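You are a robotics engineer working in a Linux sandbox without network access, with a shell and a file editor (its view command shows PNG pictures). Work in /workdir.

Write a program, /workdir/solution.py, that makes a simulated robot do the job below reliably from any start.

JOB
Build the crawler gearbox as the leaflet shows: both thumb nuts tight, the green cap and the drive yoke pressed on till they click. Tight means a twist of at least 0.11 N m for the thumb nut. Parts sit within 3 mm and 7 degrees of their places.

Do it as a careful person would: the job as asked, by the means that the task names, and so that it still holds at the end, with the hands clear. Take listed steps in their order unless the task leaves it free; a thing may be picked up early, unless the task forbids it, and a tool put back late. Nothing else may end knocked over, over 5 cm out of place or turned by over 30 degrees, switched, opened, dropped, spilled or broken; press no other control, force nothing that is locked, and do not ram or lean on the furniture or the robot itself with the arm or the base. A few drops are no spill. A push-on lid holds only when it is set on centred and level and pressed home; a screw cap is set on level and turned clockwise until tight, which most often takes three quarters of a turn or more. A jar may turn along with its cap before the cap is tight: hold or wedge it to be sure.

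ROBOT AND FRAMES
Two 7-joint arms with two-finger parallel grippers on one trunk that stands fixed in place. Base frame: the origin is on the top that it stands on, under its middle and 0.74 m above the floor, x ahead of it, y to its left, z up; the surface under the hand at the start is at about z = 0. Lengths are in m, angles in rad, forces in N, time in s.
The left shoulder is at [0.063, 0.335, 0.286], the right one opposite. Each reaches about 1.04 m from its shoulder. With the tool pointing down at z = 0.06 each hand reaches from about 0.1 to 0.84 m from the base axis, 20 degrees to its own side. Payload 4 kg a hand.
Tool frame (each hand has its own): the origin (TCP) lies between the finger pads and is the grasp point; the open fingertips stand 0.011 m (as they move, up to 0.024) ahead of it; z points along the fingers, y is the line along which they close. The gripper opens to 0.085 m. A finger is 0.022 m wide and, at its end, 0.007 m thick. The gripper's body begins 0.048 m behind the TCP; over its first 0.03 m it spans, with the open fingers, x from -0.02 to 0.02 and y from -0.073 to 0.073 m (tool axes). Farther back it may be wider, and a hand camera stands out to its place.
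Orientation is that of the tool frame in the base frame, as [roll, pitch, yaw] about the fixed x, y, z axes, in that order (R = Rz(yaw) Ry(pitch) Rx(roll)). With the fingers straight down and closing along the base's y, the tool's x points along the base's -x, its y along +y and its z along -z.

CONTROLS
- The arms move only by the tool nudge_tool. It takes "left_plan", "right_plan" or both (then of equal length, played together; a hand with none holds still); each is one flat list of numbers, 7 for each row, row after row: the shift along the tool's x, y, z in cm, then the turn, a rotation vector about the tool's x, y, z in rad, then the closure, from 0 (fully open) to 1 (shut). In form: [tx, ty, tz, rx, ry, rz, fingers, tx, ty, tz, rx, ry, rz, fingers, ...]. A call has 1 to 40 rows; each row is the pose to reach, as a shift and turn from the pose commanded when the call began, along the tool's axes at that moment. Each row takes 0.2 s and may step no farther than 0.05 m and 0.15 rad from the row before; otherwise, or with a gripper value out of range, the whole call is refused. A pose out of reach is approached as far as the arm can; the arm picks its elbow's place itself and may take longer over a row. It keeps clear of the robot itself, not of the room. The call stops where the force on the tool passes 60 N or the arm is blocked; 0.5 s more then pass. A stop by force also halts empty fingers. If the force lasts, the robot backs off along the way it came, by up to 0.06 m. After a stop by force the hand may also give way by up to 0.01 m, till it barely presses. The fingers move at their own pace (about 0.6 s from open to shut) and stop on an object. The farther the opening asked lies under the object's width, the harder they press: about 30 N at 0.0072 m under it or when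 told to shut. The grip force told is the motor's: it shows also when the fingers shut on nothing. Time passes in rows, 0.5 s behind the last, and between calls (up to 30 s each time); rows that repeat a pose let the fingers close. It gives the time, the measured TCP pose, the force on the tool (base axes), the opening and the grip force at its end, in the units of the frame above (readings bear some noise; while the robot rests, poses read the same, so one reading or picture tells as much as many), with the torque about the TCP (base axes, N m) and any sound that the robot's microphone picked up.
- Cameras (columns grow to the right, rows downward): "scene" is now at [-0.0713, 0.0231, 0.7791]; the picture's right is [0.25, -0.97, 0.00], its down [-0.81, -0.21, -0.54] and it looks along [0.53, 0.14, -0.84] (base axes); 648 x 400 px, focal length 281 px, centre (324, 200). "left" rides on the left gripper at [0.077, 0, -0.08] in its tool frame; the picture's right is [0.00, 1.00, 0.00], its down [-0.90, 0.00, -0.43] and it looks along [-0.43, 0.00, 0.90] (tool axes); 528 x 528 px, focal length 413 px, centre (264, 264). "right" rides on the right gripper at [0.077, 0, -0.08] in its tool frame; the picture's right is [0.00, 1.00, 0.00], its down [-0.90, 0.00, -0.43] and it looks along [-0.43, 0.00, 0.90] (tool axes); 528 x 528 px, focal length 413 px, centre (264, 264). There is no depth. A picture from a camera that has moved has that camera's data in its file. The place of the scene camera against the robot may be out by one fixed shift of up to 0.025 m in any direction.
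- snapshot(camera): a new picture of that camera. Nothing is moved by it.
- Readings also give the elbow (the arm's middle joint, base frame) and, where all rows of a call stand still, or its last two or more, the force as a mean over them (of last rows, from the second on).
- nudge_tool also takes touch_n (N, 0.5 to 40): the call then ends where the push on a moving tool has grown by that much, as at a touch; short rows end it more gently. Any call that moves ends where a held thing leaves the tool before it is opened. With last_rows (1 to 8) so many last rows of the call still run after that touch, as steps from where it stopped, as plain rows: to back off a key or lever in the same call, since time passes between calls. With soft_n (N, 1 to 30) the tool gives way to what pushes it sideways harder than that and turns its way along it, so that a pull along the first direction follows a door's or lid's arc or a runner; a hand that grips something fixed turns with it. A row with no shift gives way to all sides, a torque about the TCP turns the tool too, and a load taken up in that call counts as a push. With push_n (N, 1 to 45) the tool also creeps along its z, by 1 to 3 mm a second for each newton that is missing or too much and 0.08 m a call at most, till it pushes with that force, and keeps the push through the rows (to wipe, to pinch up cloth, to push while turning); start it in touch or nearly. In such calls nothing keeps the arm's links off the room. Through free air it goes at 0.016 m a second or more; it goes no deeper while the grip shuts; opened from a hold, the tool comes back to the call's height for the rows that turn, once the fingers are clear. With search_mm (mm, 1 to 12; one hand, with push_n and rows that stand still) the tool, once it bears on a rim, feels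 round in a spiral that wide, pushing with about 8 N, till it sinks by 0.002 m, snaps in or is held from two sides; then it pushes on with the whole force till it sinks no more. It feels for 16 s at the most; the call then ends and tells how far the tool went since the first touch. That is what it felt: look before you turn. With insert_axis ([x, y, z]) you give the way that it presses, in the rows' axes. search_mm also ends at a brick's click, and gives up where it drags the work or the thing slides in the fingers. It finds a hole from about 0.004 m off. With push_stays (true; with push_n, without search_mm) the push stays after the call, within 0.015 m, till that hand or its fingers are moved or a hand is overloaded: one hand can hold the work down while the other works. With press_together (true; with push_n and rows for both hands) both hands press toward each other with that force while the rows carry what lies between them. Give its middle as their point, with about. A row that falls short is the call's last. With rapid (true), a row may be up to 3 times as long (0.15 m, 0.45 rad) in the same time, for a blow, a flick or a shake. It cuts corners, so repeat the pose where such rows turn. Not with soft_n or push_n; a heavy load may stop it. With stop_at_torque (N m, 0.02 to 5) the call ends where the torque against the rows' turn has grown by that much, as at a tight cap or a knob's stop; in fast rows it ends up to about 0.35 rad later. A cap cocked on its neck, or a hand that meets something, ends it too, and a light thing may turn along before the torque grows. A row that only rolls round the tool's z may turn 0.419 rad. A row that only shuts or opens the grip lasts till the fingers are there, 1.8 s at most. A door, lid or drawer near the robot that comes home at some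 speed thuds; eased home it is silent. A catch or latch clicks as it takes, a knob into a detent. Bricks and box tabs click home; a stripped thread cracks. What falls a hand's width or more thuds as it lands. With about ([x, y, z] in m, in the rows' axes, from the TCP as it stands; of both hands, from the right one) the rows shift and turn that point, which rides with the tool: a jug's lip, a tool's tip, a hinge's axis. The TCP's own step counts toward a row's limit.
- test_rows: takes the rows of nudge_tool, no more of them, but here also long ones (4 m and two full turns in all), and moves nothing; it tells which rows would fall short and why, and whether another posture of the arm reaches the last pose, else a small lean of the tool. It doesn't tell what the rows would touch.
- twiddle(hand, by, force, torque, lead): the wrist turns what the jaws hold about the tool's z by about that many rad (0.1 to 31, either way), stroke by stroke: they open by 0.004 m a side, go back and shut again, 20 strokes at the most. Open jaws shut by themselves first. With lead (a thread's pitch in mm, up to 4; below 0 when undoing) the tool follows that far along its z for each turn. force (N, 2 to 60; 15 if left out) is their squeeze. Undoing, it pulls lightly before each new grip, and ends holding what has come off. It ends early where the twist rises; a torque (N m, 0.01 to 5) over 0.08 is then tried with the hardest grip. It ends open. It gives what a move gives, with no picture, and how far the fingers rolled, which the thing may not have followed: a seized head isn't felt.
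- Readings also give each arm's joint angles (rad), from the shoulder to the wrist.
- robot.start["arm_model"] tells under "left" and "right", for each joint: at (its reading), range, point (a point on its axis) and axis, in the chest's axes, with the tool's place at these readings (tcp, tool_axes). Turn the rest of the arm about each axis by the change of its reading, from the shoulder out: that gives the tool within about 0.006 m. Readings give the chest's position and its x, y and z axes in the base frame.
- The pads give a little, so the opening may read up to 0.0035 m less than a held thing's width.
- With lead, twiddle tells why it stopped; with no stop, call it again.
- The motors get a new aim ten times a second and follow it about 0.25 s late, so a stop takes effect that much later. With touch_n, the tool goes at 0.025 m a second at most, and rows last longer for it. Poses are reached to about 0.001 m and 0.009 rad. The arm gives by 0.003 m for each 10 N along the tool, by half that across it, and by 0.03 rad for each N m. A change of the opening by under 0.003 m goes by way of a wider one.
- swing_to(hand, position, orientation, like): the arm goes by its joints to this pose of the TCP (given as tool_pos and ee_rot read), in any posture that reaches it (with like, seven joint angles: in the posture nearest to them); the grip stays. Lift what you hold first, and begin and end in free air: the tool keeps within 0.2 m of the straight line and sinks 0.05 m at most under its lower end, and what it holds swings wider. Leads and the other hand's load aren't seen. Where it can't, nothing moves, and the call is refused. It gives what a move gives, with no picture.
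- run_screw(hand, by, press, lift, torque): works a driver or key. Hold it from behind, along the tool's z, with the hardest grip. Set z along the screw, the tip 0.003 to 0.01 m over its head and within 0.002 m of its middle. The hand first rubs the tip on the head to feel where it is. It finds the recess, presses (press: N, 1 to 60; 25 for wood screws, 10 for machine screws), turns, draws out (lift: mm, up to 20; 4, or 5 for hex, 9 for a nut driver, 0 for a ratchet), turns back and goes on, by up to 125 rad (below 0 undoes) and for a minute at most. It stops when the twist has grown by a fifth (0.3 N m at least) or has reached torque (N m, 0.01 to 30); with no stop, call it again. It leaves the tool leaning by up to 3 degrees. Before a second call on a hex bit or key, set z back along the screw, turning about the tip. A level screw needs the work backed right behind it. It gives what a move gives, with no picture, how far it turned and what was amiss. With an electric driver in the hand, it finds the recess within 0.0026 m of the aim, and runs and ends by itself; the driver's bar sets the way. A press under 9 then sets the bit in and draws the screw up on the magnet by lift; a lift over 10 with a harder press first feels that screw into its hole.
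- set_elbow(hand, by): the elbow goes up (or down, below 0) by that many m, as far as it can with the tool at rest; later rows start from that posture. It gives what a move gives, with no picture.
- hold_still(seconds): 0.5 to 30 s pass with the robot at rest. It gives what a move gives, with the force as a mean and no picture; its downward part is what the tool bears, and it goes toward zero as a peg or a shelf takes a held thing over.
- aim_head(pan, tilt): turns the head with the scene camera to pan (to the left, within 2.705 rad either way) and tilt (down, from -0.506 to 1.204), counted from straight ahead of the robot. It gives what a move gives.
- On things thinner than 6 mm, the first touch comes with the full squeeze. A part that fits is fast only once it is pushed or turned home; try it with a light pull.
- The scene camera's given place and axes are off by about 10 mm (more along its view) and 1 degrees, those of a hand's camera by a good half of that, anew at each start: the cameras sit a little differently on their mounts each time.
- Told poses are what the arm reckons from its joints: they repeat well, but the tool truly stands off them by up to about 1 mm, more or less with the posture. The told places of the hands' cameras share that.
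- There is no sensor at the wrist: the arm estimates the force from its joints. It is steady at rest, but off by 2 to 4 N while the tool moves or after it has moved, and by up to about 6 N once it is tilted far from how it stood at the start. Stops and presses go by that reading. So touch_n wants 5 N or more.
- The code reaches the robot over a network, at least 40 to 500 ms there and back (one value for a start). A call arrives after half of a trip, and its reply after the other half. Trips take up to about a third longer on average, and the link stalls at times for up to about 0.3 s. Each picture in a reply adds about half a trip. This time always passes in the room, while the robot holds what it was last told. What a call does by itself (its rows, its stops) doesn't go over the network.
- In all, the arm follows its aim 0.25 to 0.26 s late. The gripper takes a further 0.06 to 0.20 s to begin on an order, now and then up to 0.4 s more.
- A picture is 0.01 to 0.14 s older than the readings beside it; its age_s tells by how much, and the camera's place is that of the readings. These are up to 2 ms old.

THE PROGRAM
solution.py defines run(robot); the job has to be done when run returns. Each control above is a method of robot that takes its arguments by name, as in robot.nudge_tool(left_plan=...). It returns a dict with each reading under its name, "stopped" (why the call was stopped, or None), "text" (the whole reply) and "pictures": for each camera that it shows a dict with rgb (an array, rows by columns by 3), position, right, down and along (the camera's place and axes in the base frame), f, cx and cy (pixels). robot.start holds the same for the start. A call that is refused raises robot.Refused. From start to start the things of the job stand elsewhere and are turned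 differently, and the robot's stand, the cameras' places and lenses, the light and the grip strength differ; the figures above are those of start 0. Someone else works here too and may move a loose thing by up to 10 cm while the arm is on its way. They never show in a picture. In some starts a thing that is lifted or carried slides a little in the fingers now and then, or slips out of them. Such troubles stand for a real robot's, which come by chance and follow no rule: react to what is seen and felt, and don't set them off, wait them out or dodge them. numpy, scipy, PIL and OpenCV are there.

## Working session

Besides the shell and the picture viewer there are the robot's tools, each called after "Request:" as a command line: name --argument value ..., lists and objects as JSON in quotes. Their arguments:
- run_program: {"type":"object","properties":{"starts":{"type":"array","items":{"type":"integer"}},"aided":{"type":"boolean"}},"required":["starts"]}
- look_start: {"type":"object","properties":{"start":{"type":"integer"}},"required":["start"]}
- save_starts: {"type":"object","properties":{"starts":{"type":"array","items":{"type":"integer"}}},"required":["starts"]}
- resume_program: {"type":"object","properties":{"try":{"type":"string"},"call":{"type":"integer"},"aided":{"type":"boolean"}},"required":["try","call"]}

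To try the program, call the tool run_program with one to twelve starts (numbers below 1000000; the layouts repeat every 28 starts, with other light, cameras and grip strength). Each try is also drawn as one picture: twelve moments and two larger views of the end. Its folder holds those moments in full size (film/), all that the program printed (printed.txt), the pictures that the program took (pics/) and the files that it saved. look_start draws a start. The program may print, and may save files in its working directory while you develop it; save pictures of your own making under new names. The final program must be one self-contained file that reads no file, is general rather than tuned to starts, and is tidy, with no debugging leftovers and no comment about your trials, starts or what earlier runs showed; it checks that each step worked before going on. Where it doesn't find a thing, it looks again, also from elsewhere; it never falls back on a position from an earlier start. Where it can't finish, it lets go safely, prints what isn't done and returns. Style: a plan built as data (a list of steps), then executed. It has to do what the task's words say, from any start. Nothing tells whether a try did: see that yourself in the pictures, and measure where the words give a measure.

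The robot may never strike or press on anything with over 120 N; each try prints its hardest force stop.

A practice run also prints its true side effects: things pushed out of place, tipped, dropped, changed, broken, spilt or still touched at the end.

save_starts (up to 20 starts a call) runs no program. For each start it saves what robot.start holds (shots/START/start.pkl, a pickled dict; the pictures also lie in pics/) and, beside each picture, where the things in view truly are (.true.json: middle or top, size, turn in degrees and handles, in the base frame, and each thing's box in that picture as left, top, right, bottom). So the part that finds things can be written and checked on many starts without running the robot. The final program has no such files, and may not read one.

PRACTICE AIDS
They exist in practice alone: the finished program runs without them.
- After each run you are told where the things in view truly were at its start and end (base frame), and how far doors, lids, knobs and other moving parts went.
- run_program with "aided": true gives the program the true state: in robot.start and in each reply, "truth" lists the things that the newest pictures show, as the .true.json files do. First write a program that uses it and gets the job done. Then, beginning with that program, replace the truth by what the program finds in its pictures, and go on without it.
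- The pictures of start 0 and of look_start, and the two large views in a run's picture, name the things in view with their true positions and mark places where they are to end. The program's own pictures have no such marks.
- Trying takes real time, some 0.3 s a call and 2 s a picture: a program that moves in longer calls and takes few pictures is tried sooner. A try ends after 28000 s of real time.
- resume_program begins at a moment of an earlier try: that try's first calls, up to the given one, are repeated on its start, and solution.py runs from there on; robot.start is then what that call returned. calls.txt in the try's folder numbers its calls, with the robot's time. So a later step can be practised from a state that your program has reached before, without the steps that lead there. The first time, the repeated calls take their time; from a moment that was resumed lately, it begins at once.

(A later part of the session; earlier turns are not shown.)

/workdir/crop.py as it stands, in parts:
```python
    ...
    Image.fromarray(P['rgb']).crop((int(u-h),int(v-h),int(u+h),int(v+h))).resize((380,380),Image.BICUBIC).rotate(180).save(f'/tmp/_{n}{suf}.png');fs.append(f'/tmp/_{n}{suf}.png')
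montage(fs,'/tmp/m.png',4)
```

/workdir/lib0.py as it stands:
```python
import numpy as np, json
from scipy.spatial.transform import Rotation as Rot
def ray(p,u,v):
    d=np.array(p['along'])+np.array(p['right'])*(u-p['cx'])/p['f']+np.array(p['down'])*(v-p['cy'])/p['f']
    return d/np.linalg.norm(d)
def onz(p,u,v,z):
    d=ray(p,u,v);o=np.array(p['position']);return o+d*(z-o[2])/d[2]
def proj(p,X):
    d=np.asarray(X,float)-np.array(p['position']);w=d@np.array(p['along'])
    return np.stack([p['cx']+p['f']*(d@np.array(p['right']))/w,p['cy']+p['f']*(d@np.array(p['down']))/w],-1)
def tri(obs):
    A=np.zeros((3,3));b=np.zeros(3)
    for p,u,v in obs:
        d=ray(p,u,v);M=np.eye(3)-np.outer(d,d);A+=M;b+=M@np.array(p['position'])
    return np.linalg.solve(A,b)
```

Request:
run_program --starts '[1,3,4,5,6,7,8,9,10,13]' --aided true

```text
start 1: the program ran to its end; ended at 54 s after 21 calls; force stops 0; side effects: none; picture: runs/010_start1/film.png
truly, at the start (base frame, m): ball bearing middle [0.102, 0.069, 0.004], turned -18.0 degrees; ball bearing middle [0.444, 0.304, 0.004], turned 80.0 degrees; ball bearing middle [0.305, 0.321, 0.004], turned -2.0 degrees; ball bearing middle [0.177, 0.24, 0.004], turned 127.0 degrees; ball bearing middle [0.112, 0.135, 0.004], turned 148.0 degrees; ball bearing middle [0.186, 0.145, 0.004], turned -47.0 degrees; long shaft middle [0.432, 0.185, 0.039], turned -90.0 degrees; short shaft middle [0.432, 0.14, 0.029], turned -90.0 degrees; output shaft middle [0.432, 0.23, 0.034], turned -90.0 degrees; small gear middle [0.36, 0.268, 0.008], turned 147.0 degrees; idler gear middle [0.136, -0.209, 0.008], turned -70.0 degrees; large gear middle [0.097, -0.001, 0.008], turned 119.0 degrees; spur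 gear middle [0.379, -0.065, 0.006], turned 45.0 degrees; bearing bridge middle [0.371, 0.093, 0.016], turned -90.0 degrees; spacer middle [0.458, 0.061, 0.012], turned -129.0 degrees; spacer middle [0.374, 0.345, 0.012], turned -121.0 degrees
truly, at the end (base frame, m): ball bearing middle [0.102, 0.069, 0.004], turned -18.0 degrees; ball bearing middle [0.444, 0.304, 0.004], turned 80.0 degrees; ball bearing middle [0.305, 0.321, 0.004], turned -2.0 degrees; ball bearing middle [0.177, 0.24, 0.004], turned 127.0 degrees; ball bearing middle [0.112, 0.135, 0.004], turned 148.0 degrees; ball bearing middle [0.186, 0.145, 0.004], turned -47.0 degrees; long shaft middle [0.432, 0.185, 0.039], turned -90.0 degrees; output shaft middle [0.432, 0.23, 0.034], turned -90.0 degrees; small gear middle [0.36, 0.268, 0.008], turned 147.0 degrees; idler gear middle [0.136, -0.209, 0.008], turned -70.0 degrees; large gear middle [0.097, -0.001, 0.008], turned 119.0 degrees; spur gear middle [0.379, -0.065, 0.006], turned 45.0 degrees; bearing bridge middle [0.371, 0.093, 0.016], turned -90.0 degrees; spacer middle [0.458, 0.061, 0.012], turned -129.0 degrees; spacer middle [0.374, 0.345, 0.012], turned -121.0 degrees; thumb nut middle [0.185, 0.068, 0.009], turned 64.0 degrees

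start 3: the program ran to its end; ended at 58 s after 21 calls; force stops 0; side effects: none; picture: runs/010_start3/film.png
truly, at the start (base frame, m): ball bearing middle [0.053, 0.178, 0.004], turned -64.0 degrees; ball bearing middle [0.175, 0.28, 0.004], turned 0.0 degrees; ball bearing middle [-0.004, 0.085, 0.004], turned 22.0 degrees; ball bearing middle [0.382, -0.019, 0.004], turned 75.0 degrees; ball bearing middle [0.201, 0.196, 0.004], turned -139.0 degrees; ball bearing middle [0.131, 0.019, 0.004], turned 5.0 degrees; long shaft middle [0.38, 0.136, 0.039], turned -99.0 degrees; short shaft middle [0.373, 0.091, 0.029], turned -99.0 degrees; output shaft middle [0.386, 0.18, 0.034], turned -99.0 degrees; small gear middle [0.151, -0.052, 0.008], turned 93.0 degrees; idler gear middle [0.383, -0.249, 0.008], turned 26.0 degrees; large gear middle [0.246, -0.184, 0.008], turned 20.0 degrees; spur gear middle [0.058, -0.083, 0.006], turned -8.0 degrees; bearing bridge middle [0.316, -0.05, 0.016], turned -91.0 degrees; spacer middle [0.41, -0.094, 0.012], turned 91.0 degrees; spacer middle [0.412, -0.188, 0.012], turned 165.0 degrees
truly, at the end (base frame, m): ball bearing middle [0.053, 0.178, 0.004], turned -64.0 degrees; ball bearing middle [0.175, 0.28, 0.004], turned 0.0 degrees; ball bearing middle [-0.004, 0.085, 0.004], turned 22.0 degrees; ball bearing middle [0.382, -0.019, 0.004], turned 75.0 degrees; ball bearing middle [0.201, 0.196, 0.004], turned -139.0 degrees; ball bearing middle [0.131, 0.019, 0.004], turned 5.0 degrees; long shaft middle [0.38, 0.136, 0.039], turned -99.0 degrees; small gear middle [0.151, -0.052, 0.008], turned 93.0 degrees; idler gear middle [0.383, -0.249, 0.008], turned 26.0 degrees; large gear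 middle [0.246, -0.184, 0.008], turned 20.0 degrees; spur gear middle [0.058, -0.083, 0.006], turned -8.0 degrees; bearing bridge middle [0.316, -0.05, 0.016], turned -91.0 degrees; spacer middle [0.41, -0.094, 0.012], turned 91.0 degrees; spacer middle [0.412, -0.188, 0.012], turned 165.0 degrees; thumb nut middle [0.28, 0.266, 0.009], turned 18.0 degrees; thumb nut middle [0.1, 0.111, 0.009], turned 145.0 degrees

start 4: the program ran to its end; ended at 56 s after 21 calls; force stops 0; side effects: none; picture: runs/010_start4/film.png
truly, at the start (base frame, m): ball bearing middle [0.073, -0.056, 0.004], turned -107.0 degrees; ball bearing middle [0.225, 0.278, 0.004], turned 74.0 degrees; ball bearing middle [0.142, 0.011, 0.004], turned 167.0 degrees; ball bearing middle [0.31, 0.171, 0.004], turned 180.0 degrees; ball bearing middle [0.336, 0.316, 0.004], turned -136.0 degrees; ball bearing middle [0.197, 0.23, 0.004], turned 106.0 degrees; long shaft middle [0.375, 0.069, 0.039], turned -86.0 degrees; short shaft middle [0.378, 0.024, 0.029], turned -86.0 degrees; output shaft middle [0.371, 0.114, 0.034], turned -86.0 degrees; small gear middle [0.115, -0.038, 0.008], turned -179.0 degrees; idler gear middle [0.341, -0.111, 0.008], turned -40.0 degrees; large gear middle [0.113, 0.116, 0.008], turned 163.0 degrees; spur gear middle [0.084, -0.223, 0.006], turned -156.0 degrees; bearing bridge middle [0.31, 0.053, 0.016], turned -90.0 degrees; spacer middle [0.381, 0.192, 0.012], turned -35.0 degrees; spacer middle [0.28, -0.103, 0.012], turned -79.0 degrees
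truly, at the end (base frame, m): ball bearing middle [0.073, -0.056, 0.004], turned -107.0 degrees; ball bearing middle [0.225, 0.278, 0.004], turned 74.0 degrees; ball bearing middle [0.142, 0.011, 0.004], turned 167.0 degrees; ball bearing middle [0.31, 0.171, 0.004], turned 180.0 degrees; ball bearing middle [0.336, 0.316, 0.004], turned -136.0 degrees; ball bearing middle [0.197, 0.23, 0.004], turned 106.0 degrees; long shaft middle [0.375, 0.069, 0.039], turned -86.0 degrees; small gear middle [0.115, -0.038, 0.008], turned -179.0 degrees; idler gear middle [0.341, -0.111, 0.008], turned -40.0 degrees; large gear middle [0.113, 0.116, 0.008], turned 163.0 degrees; spur gear middle [0.084, -0.223, 0.006], turned -156.0 degrees; bearing bridge middle [0.31, 0.053, 0.016], turned -90.0 degrees; spacer middle [0.381, 0.192, 0.012], turned -35.0 degrees; spacer middle [0.28, -0.103, 0.012], turned -79.0 degrees; thumb nut middle [0.351, 0.376, 0.009], turned -27.0 degrees; thumb nut middle [0.252, 0.219, 0.009], turned 95.0 degrees

start 5: the program ran to its end; ended at 65 s after 22 calls; force stops 0; side effects: none; picture: runs/010_start5/film.png
truly, at the start (base frame, m): ball bearing middle [0.265, 0.057, 0.004], turned 49.0 degrees; ball bearing middle [0.389, 0.059, 0.004], turned 73.0 degrees; ball bearing middle [0.294, 0.19, 0.004], turned 63.0 degrees; ball bearing middle [0.159, -0.066, 0.004], turned 148.0 degrees; ball bearing middle [0.125, 0.132, 0.004], turned 70.0 degrees; ball bearing middle [0.18, 0.296, 0.004], turned -99.0 degrees; long shaft middle [0.468, 0.005, 0.039], turned -88.0 degrees; short shaft middle [0.469, -0.04, 0.029], turned -88.0 degrees; output shaft middle [0.467, 0.05, 0.034], turned -88.0 degrees; small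 gear middle [0.348, -0.222, 0.008], turned -136.0 degrees; idler gear middle [0.438, -0.369, 0.008], turned 107.0 degrees; large gear middle [0.176, -0.262, 0.008], turned 164.0 degrees; spur gear middle [0.431, -0.246, 0.006], turned 161.0 degrees; bearing bridge middle [0.398, -0.071, 0.016], turned -96.0 degrees; spacer middle [0.268, -0.366, 0.012], turned -40.0 degrees; thumb nut middle [0.423, 0.159, 0.009], turned -140.0 degrees
truly, at the end (base frame, m): ball bearing middle [0.265, 0.057, 0.004], turned 49.0 degrees; ball bearing middle [0.389, 0.059, 0.004], turned 73.0 degrees; ball bearing middle [0.294, 0.19, 0.004], turned 63.0 degrees; ball bearing middle [0.159, -0.066, 0.004], turned 148.0 degrees; ball bearing middle [0.125, 0.132, 0.004], turned 70.0 degrees; ball bearing middle [0.18, 0.296, 0.004], turned -99.0 degrees; long shaft middle [0.468, 0.005, 0.039], turned -88.0 degrees; small gear middle [0.348, -0.222, 0.008], turned -136.0 degrees; idler gear middle [0.438, -0.369, 0.008], turned 107.0 degrees; large gear middle [0.176, -0.262, 0.008], turned 164.0 degrees; spur gear middle [0.431, -0.246, 0.006], turned 161.0 degrees; bearing bridge middle [0.398, -0.071, 0.016], turned -96.0 degrees; spacer middle [0.072, 0.01, 0.012], turned 13.0 degrees; spacer middle [0.268, -0.366, 0.012], turned -40.0 degrees; thumb nut middle [0.423, 0.159, 0.009], turned -140.0 degrees; thumb nut middle [0.199, 0.123, 0.009], turned 95.0 degrees

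start 6: the program ran to its end; ended at 59 s after 22 calls; force stops 0; side effects: none; picture: runs/010_start6/film.png
truly, at the start (base frame, m): ball bearing middle [0.272, 0.139, 0.004], turned -84.0 degrees; ball bearing middle [0.244, 0.361, 0.004], turned 149.0 degrees; ball bearing middle [0.349, 0.221, 0.004], turned -27.0 degrees; ball bearing middle [0.366, 0.14, 0.004], turned -69.0 degrees; ball bearing middle [0.155, 0.006, 0.004], turned -88.0 degrees; ball bearing middle [0.146, 0.105, 0.004], turned -175.0 degrees; long shaft middle [0.4, -0.015, 0.039], turned -96.0 degrees; short shaft middle [0.395, -0.06, 0.029], turned -96.0 degrees; output shaft middle [0.405, 0.029, 0.034], turned -96.0 degrees; small gear middle [0.44, -0.297, 0.008], turned -63.0 degrees; idler gear middle [0.364, -0.264, 0.008], turned 32.0 degrees; large gear middle [0.406, -0.18, 0.008], turned -157.0 degrees; spur gear middle [0.271, -0.243, 0.006], turned -156.0 degrees; bearing bridge middle [0.329, -0.071, 0.016], turned -86.0 degrees; spacer middle [0.302, 0.207, 0.012], turned -138.0 degrees; spacer middle [0.158, -0.239, 0.012], turned -131.0 degrees
truly, at the end (base frame, m): ball bearing middle [0.272, 0.139, 0.004], turned -84.0 degrees; ball bearing middle [0.244, 0.361, 0.004], turned 149.0 degrees; ball bearing middle [0.349, 0.221, 0.004], turned -27.0 degrees; ball bearing middle [0.366, 0.14, 0.004], turned -69.0 degrees; ball bearing middle [0.155, 0.006, 0.004], turned -88.0 degrees; ball bearing middle [0.146, 0.105, 0.004], turned -175.0 degrees; long shaft middle [0.4, -0.015, 0.039], turned -96.0 degrees; output shaft middle [0.405, 0.029, 0.034], turned -96.0 degrees; small gear middle [0.44, -0.297, 0.008], turned -63.0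 degrees; idler gear middle [0.364, -0.264, 0.008], turned 32.0 degrees; large gear middle [0.406, -0.18, 0.008], turned -157.0 degrees; spur gear middle [0.271, -0.243, 0.006], turned -156.0 degrees; bearing bridge middle [0.329, -0.071, 0.016], turned -86.0 degrees; spacer middle [0.302, 0.207, 0.012], turned -138.0 degrees; spacer middle [0.158, -0.239, 0.012], turned -131.0 degrees; thumb nut middle [0.208, 0.191, 0.009], turned -32.0 degrees

start 7: the program ran to its end; ended at 70 s after 22 calls; force stops 0; side effects: none; picture: runs/010_start7/film.png
truly, at the start (base frame, m): ball bearing middle [0.205, 0.17, 0.004], turned 87.0 degrees; ball bearing middle [0.115, 0.07, 0.004], turned 52.0 degrees; ball bearing middle [0.121, -0.014, 0.004], turned -168.0 degrees; ball bearing middle [0.32, 0.117, 0.004], turned -56.0 degrees; ball bearing middle [0.186, 0.279, 0.004], turned 21.0 degrees; ball bearing middle [0.439, -0.056, 0.004], turned -159.0 degrees; long shaft middle [0.384, 0.033, 0.039], turned -93.0 degrees; short shaft middle [0.382, -0.012, 0.029], turned -93.0 degrees; output shaft middle [0.387, 0.078, 0.034], turned -93.0 degrees; small gear middle [0.166, -0.226, 0.008], turned 40.0 degrees; idler gear middle [0.379, -0.081, 0.008], turned -89.0 degrees; large gear middle [0.123, -0.1, 0.008], turned 159.0 degrees; spur gear middle [0.271, -0.243, 0.006], turned 171.0 degrees; bearing bridge middle [0.316, -0.082, 0.016], turned -93.0 degrees; spacer middle [0.426, 0.157, 0.012], turned -26.0 degrees; spacer middle [0.036, -0.123, 0.012], turned -63.0 degrees
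truly, at the end (base frame, m): ball bearing middle [0.205, 0.17, 0.004], turned 87.0 degrees; ball bearing middle [0.115, 0.07, 0.004], turned 52.0 degrees; ball bearing middle [0.121, -0.014, 0.004], turned -168.0 degrees; ball bearing middle [0.32, 0.117, 0.004], turned -56.0 degrees; ball bearing middle [0.186, 0.279, 0.004], turned 21.0 degrees; ball bearing middle [0.439, -0.056, 0.004], turned -159.0 degrees; small gear middle [0.166, -0.226, 0.008], turned 40.0 degrees; idler gear middle [0.379, -0.081, 0.008], turned -89.0 degrees; large gear middle [0.123, -0.1, 0.008], turned 159.0 degrees; spur gear middle [0.271, -0.243, 0.006], turned 171.0 degrees; bearing bridge middle [0.316, -0.082, 0.016], turned -93.0 degrees; spacer middle [0.426, 0.157, 0.012], turned -26.0 degrees; spacer middle [0.036, -0.123, 0.012], turned -63.0 degrees; thumb nut middle [0.012, 0.155, 0.009], turned -171.0 degrees; thumb nut middle [0.241, 0.308, 0.009], turned -174.0 degrees; retaining cap middle [0.331, -0.281, 0.008], turned 33.0 degrees

start 8: the program ran to its end; ended at 65 s after 22 calls; force stops 0; side effects: none; picture: runs/010_start8/film.png
truly, at the start (base frame, m): ball bearing middle [0.173, 0.038, 0.004], turned 21.0 degrees; ball bearing middle [0.272, 0.345, 0.004], turned 13.0 degrees; ball bearing middle [0.356, 0.169, 0.004], turned 30.0 degrees; ball bearing middle [0.426, 0.192, 0.004], turned -52.0 degrees; ball bearing middle [0.317, 0.26, 0.004], turned 26.0 degrees; ball bearing middle [0.428, 0.315, 0.004], turned 130.0 degrees; long shaft middle [0.464, 0.079, 0.039], turned -93.0 degrees; short shaft middle [0.462, 0.034, 0.029], turned -93.0 degrees; output shaft middle [0.466, 0.124, 0.034], turned -93.0 degrees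; small gear middle [0.162, -0.013, 0.008], turned -78.0 degrees; idler gear middle [0.37, -0.239, 0.008], turned 64.0 degrees; large gear middle [0.191, -0.34, 0.008], turned 177.0 degrees; spur gear middle [0.499, -0.281, 0.006], turned 57.0 degrees; bearing bridge middle [0.383, 0.012, 0.016], turned -77.0 degrees; spacer middle [0.47, -0.112, 0.012], turned -19.0 degrees; spacer middle [0.427, 0.246, 0.012], turned 65.0 degrees
truly, at the end (base frame, m): ball bearing middle [0.173, 0.038, 0.004], turned 21.0 degrees; ball bearing middle [0.272, 0.345, 0.004], turned 13.0 degrees; ball bearing middle [0.356, 0.169, 0.004], turned 30.0 degrees; ball bearing middle [0.426, 0.192, 0.004], turned -52.0 degrees; ball bearing middle [0.317, 0.26, 0.004], turned 26.0 degrees; ball bearing middle [0.428, 0.315, 0.004], turned 130.0 degrees; long shaft middle [0.464, 0.079, 0.039], turned -93.0 degrees; output shaft middle [0.466, 0.124, 0.034], turned -93.0 degrees; small gear middle [0.162, -0.013, 0.008], turned -78.0 degrees; idler gear middle [0.37, -0.239, 0.008], turned 64.0 degrees; large gear middle [0.191, -0.34, 0.008], turned 177.0 degrees; spur gear middle [0.499, -0.281, 0.006], turned 57.0 degrees; bearing bridge middle [0.383, 0.012, 0.016], turned -77.0 degrees; spacer middle [0.47, -0.112, 0.012], turned -19.0 degrees; spacer middle [0.427, 0.246, 0.012], turned 65.0 degrees; thumb nut middle [0.112, 0.198, 0.009], turned 108.0 degrees

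start 9: the program ran to its end; ended at 62 s after 22 calls; force stops 0; side effects: none; picture: runs/010_start9/film.png
truly, at the start (base frame, m): ball bearing middle [0.209, -0.19, 0.004], turned 34.0 degrees; ball bearing middle [0.134, 0.029, 0.004], turned 50.0 degrees; ball bearing middle [0.414, -0.173, 0.004], turned -92.0 degrees; ball bearing middle [0.361, 0.182, 0.004], turned 29.0 degrees; ball bearing middle [0.436, 0.104, 0.004], turned 6.0 degrees; ball bearing middle [0.129, 0.142, 0.004], turned 63.0 degrees; long shaft middle [0.375, 0.035, 0.039], turned -92.0 degrees; short shaft middle [0.373, -0.01, 0.029], turned -92.0 degrees; output shaft middle [0.377, 0.08, 0.034], turned -92.0 degrees; small gear middle [0.147, -0.189, 0.008], turned 158.0 degrees; idler gear middle [0.422, -0.086, 0.008], turned -54.0 degrees; large gear middle [0.282, -0.233, 0.008], turned -143.0 degrees; spur gear middle [0.193, -0.33, 0.006], turned -74.0 degrees; bearing bridge middle [0.307, -0.042, 0.016], turned -92.0 degrees; spacer middle [0.494, -0.242, 0.012], turned 75.0 degrees; spacer middle [0.34, -0.165, 0.012], turned -86.0 degrees
truly, at the end (base frame, m): ball bearing middle [0.209, -0.19, 0.004], turned 34.0 degrees; ball bearing middle [0.134, 0.029, 0.004], turned 50.0 degrees; ball bearing middle [0.414, -0.173, 0.004], turned -92.0 degrees; ball bearing middle [0.361, 0.182, 0.004], turned 29.0 degrees; ball bearing middle [0.436, 0.104, 0.004], turned 6.0 degrees; ball bearing middle [0.129, 0.142, 0.004], turned 63.0 degrees; small gear middle [0.147, -0.189, 0.008], turned 158.0 degrees; idler gear middle [0.422, -0.086, 0.008], turned -54.0 degrees; large gear middle [0.282, -0.233, 0.008], turned -143.0 degrees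; spur gear middle [0.193, -0.33, 0.006], turned -74.0 degrees; bearing bridge middle [0.307, -0.042, 0.016], turned -92.0 degrees; spacer middle [0.494, -0.242, 0.012], turned 75.0 degrees; spacer middle [0.34, -0.165, 0.012], turned -86.0 degrees; thumb nut middle [0.241, 0.281, 0.009], turned 106.0 degrees; thumb nut middle [0.063, 0.202, 0.009], turned 122.0 degrees; retaining cap middle [0.087, -0.085, 0.008], turned -30.0 degrees

start 10: the program ran to its end; ended at 49 s after 21 calls; force stops 0; side effects: none; picture: runs/010_start10/film.png
truly, at the start (base frame, m): ball bearing middle [0.41, -0.171, 0.004], turned -174.0 degrees; ball bearing middle [0.421, 0.147, 0.004], turned -47.0 degrees; ball bearing middle [0.224, 0.002, 0.004], turned -70.0 degrees; ball bearing middle [0.172, 0.033, 0.004], turned 6.0 degrees; ball bearing middle [0.156, -0.122, 0.004], turned -81.0 degrees; ball bearing middle [0.279, 0.071, 0.004], turned 46.0 degrees; long shaft middle [0.446, 0.019, 0.039], turned -104.0 degrees; short shaft middle [0.435, -0.025, 0.029], turned -104.0 degrees; output shaft middle [0.456, 0.063, 0.034], turned -104.0 degrees; small gear middle [0.132, -0.198, 0.008], turned -169.0 degrees; idler gear middle [0.238, -0.374, 0.008], turned -138.0 degrees; large gear middle [0.154, -0.035, 0.008], turned -140.0 degrees; spur gear middle [0.318, -0.302, 0.006], turned 70.0 degrees; bearing bridge middle [0.36, -0.097, 0.016], turned -90.0 degrees; spacer middle [0.248, -0.244, 0.012], turned -158.0 degrees; spacer middle [0.199, 0.07, 0.012], turned 98.0 degrees
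truly, at the end (base frame, m): ball bearing middle [0.41, -0.171, 0.004], turned -174.0 degrees; ball bearing middle [0.421, 0.147, 0.004], turned -47.0 degrees; ball bearing middle [0.224, 0.002, 0.004], turned -70.0 degrees; ball bearing middle [0.172, 0.033, 0.004], turned 6.0 degrees; ball bearing middle [0.156, -0.122, 0.004], turned -81.0 degrees; ball bearing middle [0.279, 0.071, 0.004], turned 46.0 degrees; long shaft middle [0.446, 0.019, 0.039], turned -104.0 degrees; small gear middle [0.132, -0.198, 0.008], turned -169.0 degrees; idler gear middle [0.238, -0.374, 0.008], turned -138.0 degrees; large gear middle [0.154, -0.035, 0.008], turned -140.0 degrees; spur gear middle [0.318, -0.302, 0.006], turned 70.0 degrees; bearing bridge middle [0.36, -0.097, 0.016], turned -90.0 degrees; spacer middle [0.248, -0.244, 0.012], turned -158.0 degrees; spacer middle [0.199, 0.07, 0.012], turned 98.0 degrees; thumb nut middle [0.175, 0.238, 0.009], turned 35.0 degrees; thumb nut middle [0.304, 0.142, 0.009], turned -129.0 degrees

start 13: the program ran to its end; ended at 59 s after 22 calls; force stops 0; side effects: none; picture: runs/010_start13/film.png
truly, at the start (base frame, m): ball bearing middle [0.268, 0.184, 0.004], turned -161.0 degrees; ball bearing middle [0.334, 0.155, 0.004], turned -26.0 degrees; ball bearing middle [0.147, 0.084, 0.004], turned 14.0 degrees; ball bearing middle [0.192, 0.208, 0.004], turned -155.0 degrees; ball bearing middle [0.27, 0.266, 0.004], turned 152.0 degrees; ball bearing middle [0.043, 0.25, 0.004], turned 37.0 degrees; long shaft middle [0.391, 0.018, 0.039], turned -103.0 degrees; short shaft middle [0.381, -0.026, 0.029], turned -103.0 degrees; output shaft middle [0.401, 0.062, 0.034], turned -103.0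 degrees; small gear middle [0.299, -0.247, 0.008], turned 32.0 degrees; idler gear middle [0.275, -0.189, 0.008], turned -174.0 degrees; large gear middle [0.175, -0.237, 0.008], turned 20.0 degrees; spur gear middle [0.428, -0.299, 0.006], turned 81.0 degrees; bearing bridge middle [0.31, -0.047, 0.016], turned -90.0 degrees; spacer middle [0.28, 0.143, 0.012], turned 177.0 degrees; spacer middle [0.334, -0.173, 0.012], turned 161.0 degrees
truly, at the end (base frame, m): ball bearing middle [0.268, 0.184, 0.004], turned -161.0 degrees; ball bearing middle [0.334, 0.155, 0.004], turned -26.0 degrees; ball bearing middle [0.147, 0.084, 0.004], turned 14.0 degrees; ball bearing middle [0.192, 0.208, 0.004], turned -155.0 degrees; ball bearing middle [0.27, 0.266, 0.004], turned 152.0 degrees; ball bearing middle [0.043, 0.25, 0.004], turned 37.0 degrees; long shaft middle [0.391, 0.018, 0.039], turned -103.0 degrees; output shaft middle [0.401, 0.062, 0.034], turned -103.0 degrees; small gear middle [0.299, -0.247, 0.008], turned 32.0 degrees; idler gear middle [0.275, -0.189, 0.008], turned -174.0 degrees; large gear middle [0.175, -0.237, 0.008], turned 20.0 degrees; spur gear middle [0.428, -0.299, 0.006], turned 81.0 degrees; bearing bridge middle [0.31, -0.047, 0.016], turned -90.0 degrees; spacer middle [0.28, 0.143, 0.012], turned 177.0 degrees; spacer middle [0.334, -0.173, 0.012], turned 161.0 degrees; thumb nut middle [0.138, 0.017, 0.009], turned -62.0 degrees
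```

```bash
cd /workdir
cat > col.py <<'E'
import pickle,glob,json,numpy as np,cv2
from lib0 import *
np.set_printoptions(precision=2,suppress=True,linewidth=160)
out={}
for d in sorted(glob.glob('runs/010_start*')):
    s=d.split('start')[1]
    tr=json.load(open(f'shots/{s}/pics/000_scene.true.json'))['things']
    for f in sorted(glob.glob(d+'/sv_*')):
        P,r=pickle.load(open(f,'rb'))
        I=np.log(cv2.GaussianBlur(P['rgb'].astype(np.float32),(0,0),1.0)+4)
        a=I[...,0]-I[...,1];b=I[...,2]-I[...,1]
        m=(a<-0.04)&(a>-0.3)&(b<0.06)&(b>-0.25)&(I[...,1]>4.1)
        t=np.median(I[m],0)
        if f.endswith('2.pkl'): print(s,f[-11:-4],np.exp(t)-4,np.array([t[0]-t[1],t[2]-t[1]]),'spread',np.percentile(a[m],[10,90])-t[0]+t[1],np.percentile(b[m],[10,90])-t[2]+t[1],np.percentile(I[m][:,1],[2,98])-t[1])
        seen=tr+[x for x in r.get('truth',[]) if x['name'] in('thumb nut','retaining cap','drive yoke')]
        for x in seen:
            if x['size'][0]>0.06 or 'shaft' in x['name']:continue
            c=np.array(x['centre']);c[2]=x['foot_top_z'][1];u,v=proj(P,c)
            if not(30<u<498 and 30<v<320):continue
            if x['size'][0]<0.03: continue
            ang=np.arange(16)/16*2*np.pi;uv=proj(P,c+x['size'][0]*0.27*np.stack([np.cos(ang),np.sin(ang),0*ang],1)).astype(int)
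            q=np.median(I[uv[:,1],uv[:,0]],0)-t
            out.setdefault(x['name'],[]).append([q[0]-q[1],q[2]-q[1],q[1]])
for k,v in out.items(): print(k,len(v),np.percentile(v,[2,10,50,90,98],axis=0).T.tolist().__repr__()[:0],*np.percentile(v,[2,10,50,90,98],axis=0).T)
E
python3 col.py
```

```text
1 v_left2 [141.08 164.61 166.17] [-0.15  0.01] spread [-0.01  0.07] [-0.02  0.01] [-0.72  0.19]
1 _right2 [127.25 142.07 141.59] [-0.11 -0.  ] spread [-0.02  0.01] [-0.01  0.01] [-0.59  0.12]
10 v_left2 [105.98 125.88 124.17] [-0.17 -0.01] spread [-0.01  0.02] [-0.01  0.02] [-0.67  0.2 ]
10 _right2 [123.59 145.5  143.49] [-0.16 -0.01] spread [-0.01  0.08] [-0.01  0.02] [-0.7   0.15]
13 v_left2 [114.7  126.36 117.29] [-0.09 -0.07] spread [-0.01  0.02] [-0.01  0.01] [-0.49  0.22]
13 _right2 [134.   151.62 145.65] [-0.12 -0.04] spread [-0.01  0.04] [-0.01  0.02] [-0.59  0.14]
3 v_left2 [119.89 127.31 116.53] [-0.06 -0.09] spread [-0.01  0.01] [-0.01  0.02] [-0.34  0.23]
3 _right2 [127.68 139.83 132.59] [-0.09 -0.05] spread [-0.01  0.01] [-0.01  0.01] [-0.52  0.22]
4 v_left2 [121.21 136.41 127.78] [-0.11 -0.06] spread [-0.01  0.02] [-0.02  0.02] [-0.59  0.18]
4 _right2 [128.16 144.77 138.26] [-0.12 -0.04] spread [-0.02  0.06] [-0.01  0.01] [-0.71  0.15]
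5 v_left2 [114.5  130.48 129.02] [-0.13 -0.01] spread [-0.02  0.05] [-0.02  0.  ] [-0.65  0.21]
5 _right2 [124.5  144.71 144.22] [-0.15 -0.  ] spread [-0.01  0.07] [-0.01  0.02] [-0.71  0.11]
6 v_left2 [100.92 115.7  108.04] [-0.13 -0.07] spread [-0.02  0.06] [-0.01  0.02] [-0.51  0.27]
6 _right2 [119.94 131.22 120.9 ] [-0.09 -0.08] spread [-0.01  0.02] [-0.01  0.01] [-0.47  0.17]
7 v_left2 [117.64 134.32 130.4 ] [-0.13 -0.03] spread [-0.01  0.06] [-0.02  0.02] [-0.63  0.2 ]
7 _right2 [130.25 151.22 146.36] [-0.15 -0.03] spread [-0.01  0.07] [-0.02  0.01] [-0.7   0.19]
8 v_left2 [102.57 122.58 127.73] [-0.17  0.04] spread [-0.02  0.02] [-0.02  0.01] [-0.64  0.22]
8 _right2 [ 99.27 119.66 125.93] [-0.18  0.05] spread [-0.01  0.02] [-0.01  0.01] [-0.5   0.17]
9 v_left2 [ 97.52 113.39 107.44] [-0.15 -0.05] spread [-0.02  0.07] [-0.02  0.02] [-0.51  0.26]
9 _right2 [117.84 130.05 124.18] [-0.1  -0.04] spread [-0.01  0.02] [-0.01  0.01] [-0.56  0.13]
large gear 33  [0.   0.02 0.05 0.08 0.09] [0.15 0.15 0.16 0.18 0.18] [-1.12 -0.91 -0.57 -0.37 -0.22]
spur gear 17  [0.55 0.57 0.62 0.69 0.72] [-0.71 -0.61 -0.35 -0.31 -0.3 ] [-0.38 -0.33 -0.24 -0.11 -0.02]
idler gear 14  [0.12 0.12 0.13 0.14 0.14] [-0.05 -0.05 -0.03 -0.03 -0.03] [0.17 0.21 0.28 0.38 0.39]
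```

```bash
cd /workdir; cat > find1.py <<'E'
import pickle,glob,json,numpy as np,cv2
from lib0 import *
np.set_printoptions(precision=2,suppress=True,linewidth=160)
def tones(P):
    I=np.log(cv2.GaussianBlur(P['rgb'].astype(np.float32),(0,0),0.9)+4)
    a=I[...,0]-I[...,1];b=I[...,2]-I[...,1];l=I[...,1]
    m=(a<-0.03)&(a>-0.3)&(b<0.12)&(b>-0.2)&(l>4.0)&(a+0.6*b<-0.075)
    t=np.array([np.median(x[m]) for x in (a,b,l)])
    return a-t[0],b-t[1],l-t[2]
rows=[]
for d in sorted(glob.glob('runs/010_start*')):
    s=d.split('start')[1]
    tr=json.load(open(f'shots/{s}/pics/000_scene.true.json'))['things']
    for f in sorted(glob.glob(d+'/sv_*')):
        P,r=pickle.load(open(f,'rb'));a,b,l=tones(P)
        F=((np.hypot(a,b)>0.06)|(l<-1)).astype(np.uint8)
        F=cv2.morphologyEx(F,cv2.MORPH_CLOSE,np.ones((3,3),np.uint8));F=cv2.morphologyEx(F,cv2.MORPH_OPEN,np.ones((2,2),np.uint8))
        n,L,st,c=cv2.connectedComponentsWithStats(F)
        for i in range(1,n):
            x,y,w,h,A=st[i]
            if A<50 or A>5000 or min(x,y)<1 or max(x+w,y+h)>527: continue
            X=onz(P,*c[i]+0.5,0.008)
            if not(-0.1<X[0]<0.6 and abs(X[1])<0.5) or ray(P,*c[i])[2]>-0.5: continue
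            m=L==i;dep=(X-P['position'])@P['along']
            hull=cv2.convexHull(np.argwhere(m)[:,::-1].astype(np.int32));dia=2*np.sqrt(cv2.contourArea(hull)/np.pi)*dep/P['f']*1000
            ds=[np.hypot(*(np.array(t['centre'][:2])-X[:2])) for t in tr];k=int(np.argmin(ds))
            name=tr[k]['name'] if ds[k]<0.018 else '?'
            u,v=c[i].astype(int);hw=int(0.032/dep*P['f'])
            crop=cv2.resize(cv2.getRectSubPix(P['rgb'],(2*hw,2*hw),(float(u),float(v))),(64,64))
            rows.append((name,s,dia,np.median(a[m]),np.median(b[m]),np.median(l[m]),np.percentile(a[m],85),np.percentile(b[m],15),np.percentile(l[m],10),np.percentile(l[m],90),crop,X))
for nm in sorted(set(r[0] for r in rows)):
    v=np.array([r[2:10] for r in rows if r[0]==nm]);print(nm,len(v),'dia,a,b,l,a85,b15,l10,l90');print('  ',*np.percentile(v,[0,50,100],axis=0).T)
q=[r for r in rows if r[0]=='?'];q.sort(key=lambda r:r[5])
M=np.zeros((((len(q)+15)//16)*90,16*80,3),np.uint8)
for i,r in enumerate(q):
    y,x=i//16*90,i%16*80;M[y:y+64,x:x+64]=r[10];cv2.putText(M,'%.0f %.1f'%(r[2],r[5]),(x,y+75),0,0.35,(255,255,255));cv2.putText(M,'%.2f %.2f'%(r[3],r[4]),(x,y+86),0,0.35,(255,255,255))
cv2.imwrite('/tmp/m.png',M[...,::-1])
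E
python3 find1.py
```

```text
? 161 dia,a,b,l,a85,b15,l10,l90
   [ 9.62 22.76 37.84] [-0.48  0.06  0.48] [-0.43  0.08  0.45] [-1.47 -0.65  0.46] [-0.12  0.08  1.06] [-0.54  0.04  0.09] [-2.07 -1.08  0.05] [-1.14 -0.49  0.62]
ball bearing 220 dia,a,b,l,a85,b15,l10,l90
   [19.72 22.44 24.56] [0.14 0.28 0.42] [-0.04  0.01  0.06] [-0.69 -0.22  0.33] [0.22 0.58 0.86] [-0.12 -0.01  0.05] [-0.95 -0.53  0.1 ] [-0.32 -0.    0.48]
bearing bridge 4 dia,a,b,l,a85,b15,l10,l90
   [90.44 91.74 93.17] [-0.34 -0.31 -0.26] [0.44 0.45 0.46] [-0.41 -0.3  -0.26] [-0.17 -0.16 -0.15] [0.29 0.3  0.32] [-0.8  -0.68 -0.61] [-0.24 -0.18 -0.13]
idler gear 24 dia,a,b,l,a85,b15,l10,l90
   [40.45 43.68 47.37] [0.11 0.13 0.14] [-0.06 -0.04 -0.03] [0.14 0.26 0.38] [0.12 0.13 0.15] [-0.11 -0.05 -0.03] [-0.92 -0.24 -0.01] [0.25 0.36 0.47]
large gear 38 dia,a,b,l,a85,b15,l10,l90
   [46.51 52.27 56.66] [-0.    0.05  0.09] [0.12 0.16 0.18] [-1.2  -0.66 -0.2 ] [0.   0.06 0.1 ] [0.07 0.12 0.14] [-1.95 -0.95 -0.45] [-1.06 -0.54 -0.16]
long shaft 12 dia,a,b,l,a85,b15,l10,l90
   [84.05 86.84 91.17] [0.07 0.08 0.08] [0.09 0.1  0.1 ] [-0.29 -0.23 -0.08] [0.08 0.08 0.1 ] [0.02 0.06 0.07] [-0.79 -0.63 -0.42] [-0.19 -0.12  0.01]
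small gear 40 dia,a,b,l,a85,b15,l10,l90
   [25.36 26.92 29.22] [0.13 0.26 0.31] [-0.72 -0.58 -0.42] [-0.58  0.01  0.18] [0.16 0.3  0.37] [-1.05 -0.79 -0.55] [-1.12 -0.78 -0.29] [-0.19  0.29  0.56]
spacer 58 dia,a,b,l,a85,b15,l10,l90
   [20.85 24.71 28.79] [0.45 0.65 0.94] [-0.03  0.    0.04] [-1.01 -0.8  -0.14] [0.62 1.02 1.27] [-0.07 -0.02  0.01] [-1.77 -1.38 -0.79] [-0.5  -0.14  0.15]
spur gear 24 dia,a,b,l,a85,b15,l10,l90
   [50.53 54.49 58.22] [0.54 0.66 0.73] [-0.77 -0.51 -0.28] [-0.4  -0.25 -0.03] [0.56 0.69 0.77] [-0.88 -0.57 -0.31] [-1.3  -0.62 -0.36] [-0.33 -0.14  0.1 ]
thumb nut 2 dia,a,b,l,a85,b15,l10,l90
   [21.64 22.87 24.09] [0.04 0.06 0.08] [0.09 0.09 0.09] [-1.19 -1.15 -1.1 ] [0.07 0.08 0.09] [0.04 0.05 0.07] [-1.56 -1.42 -1.29] [-0.98 -0.94 -0.91]
```

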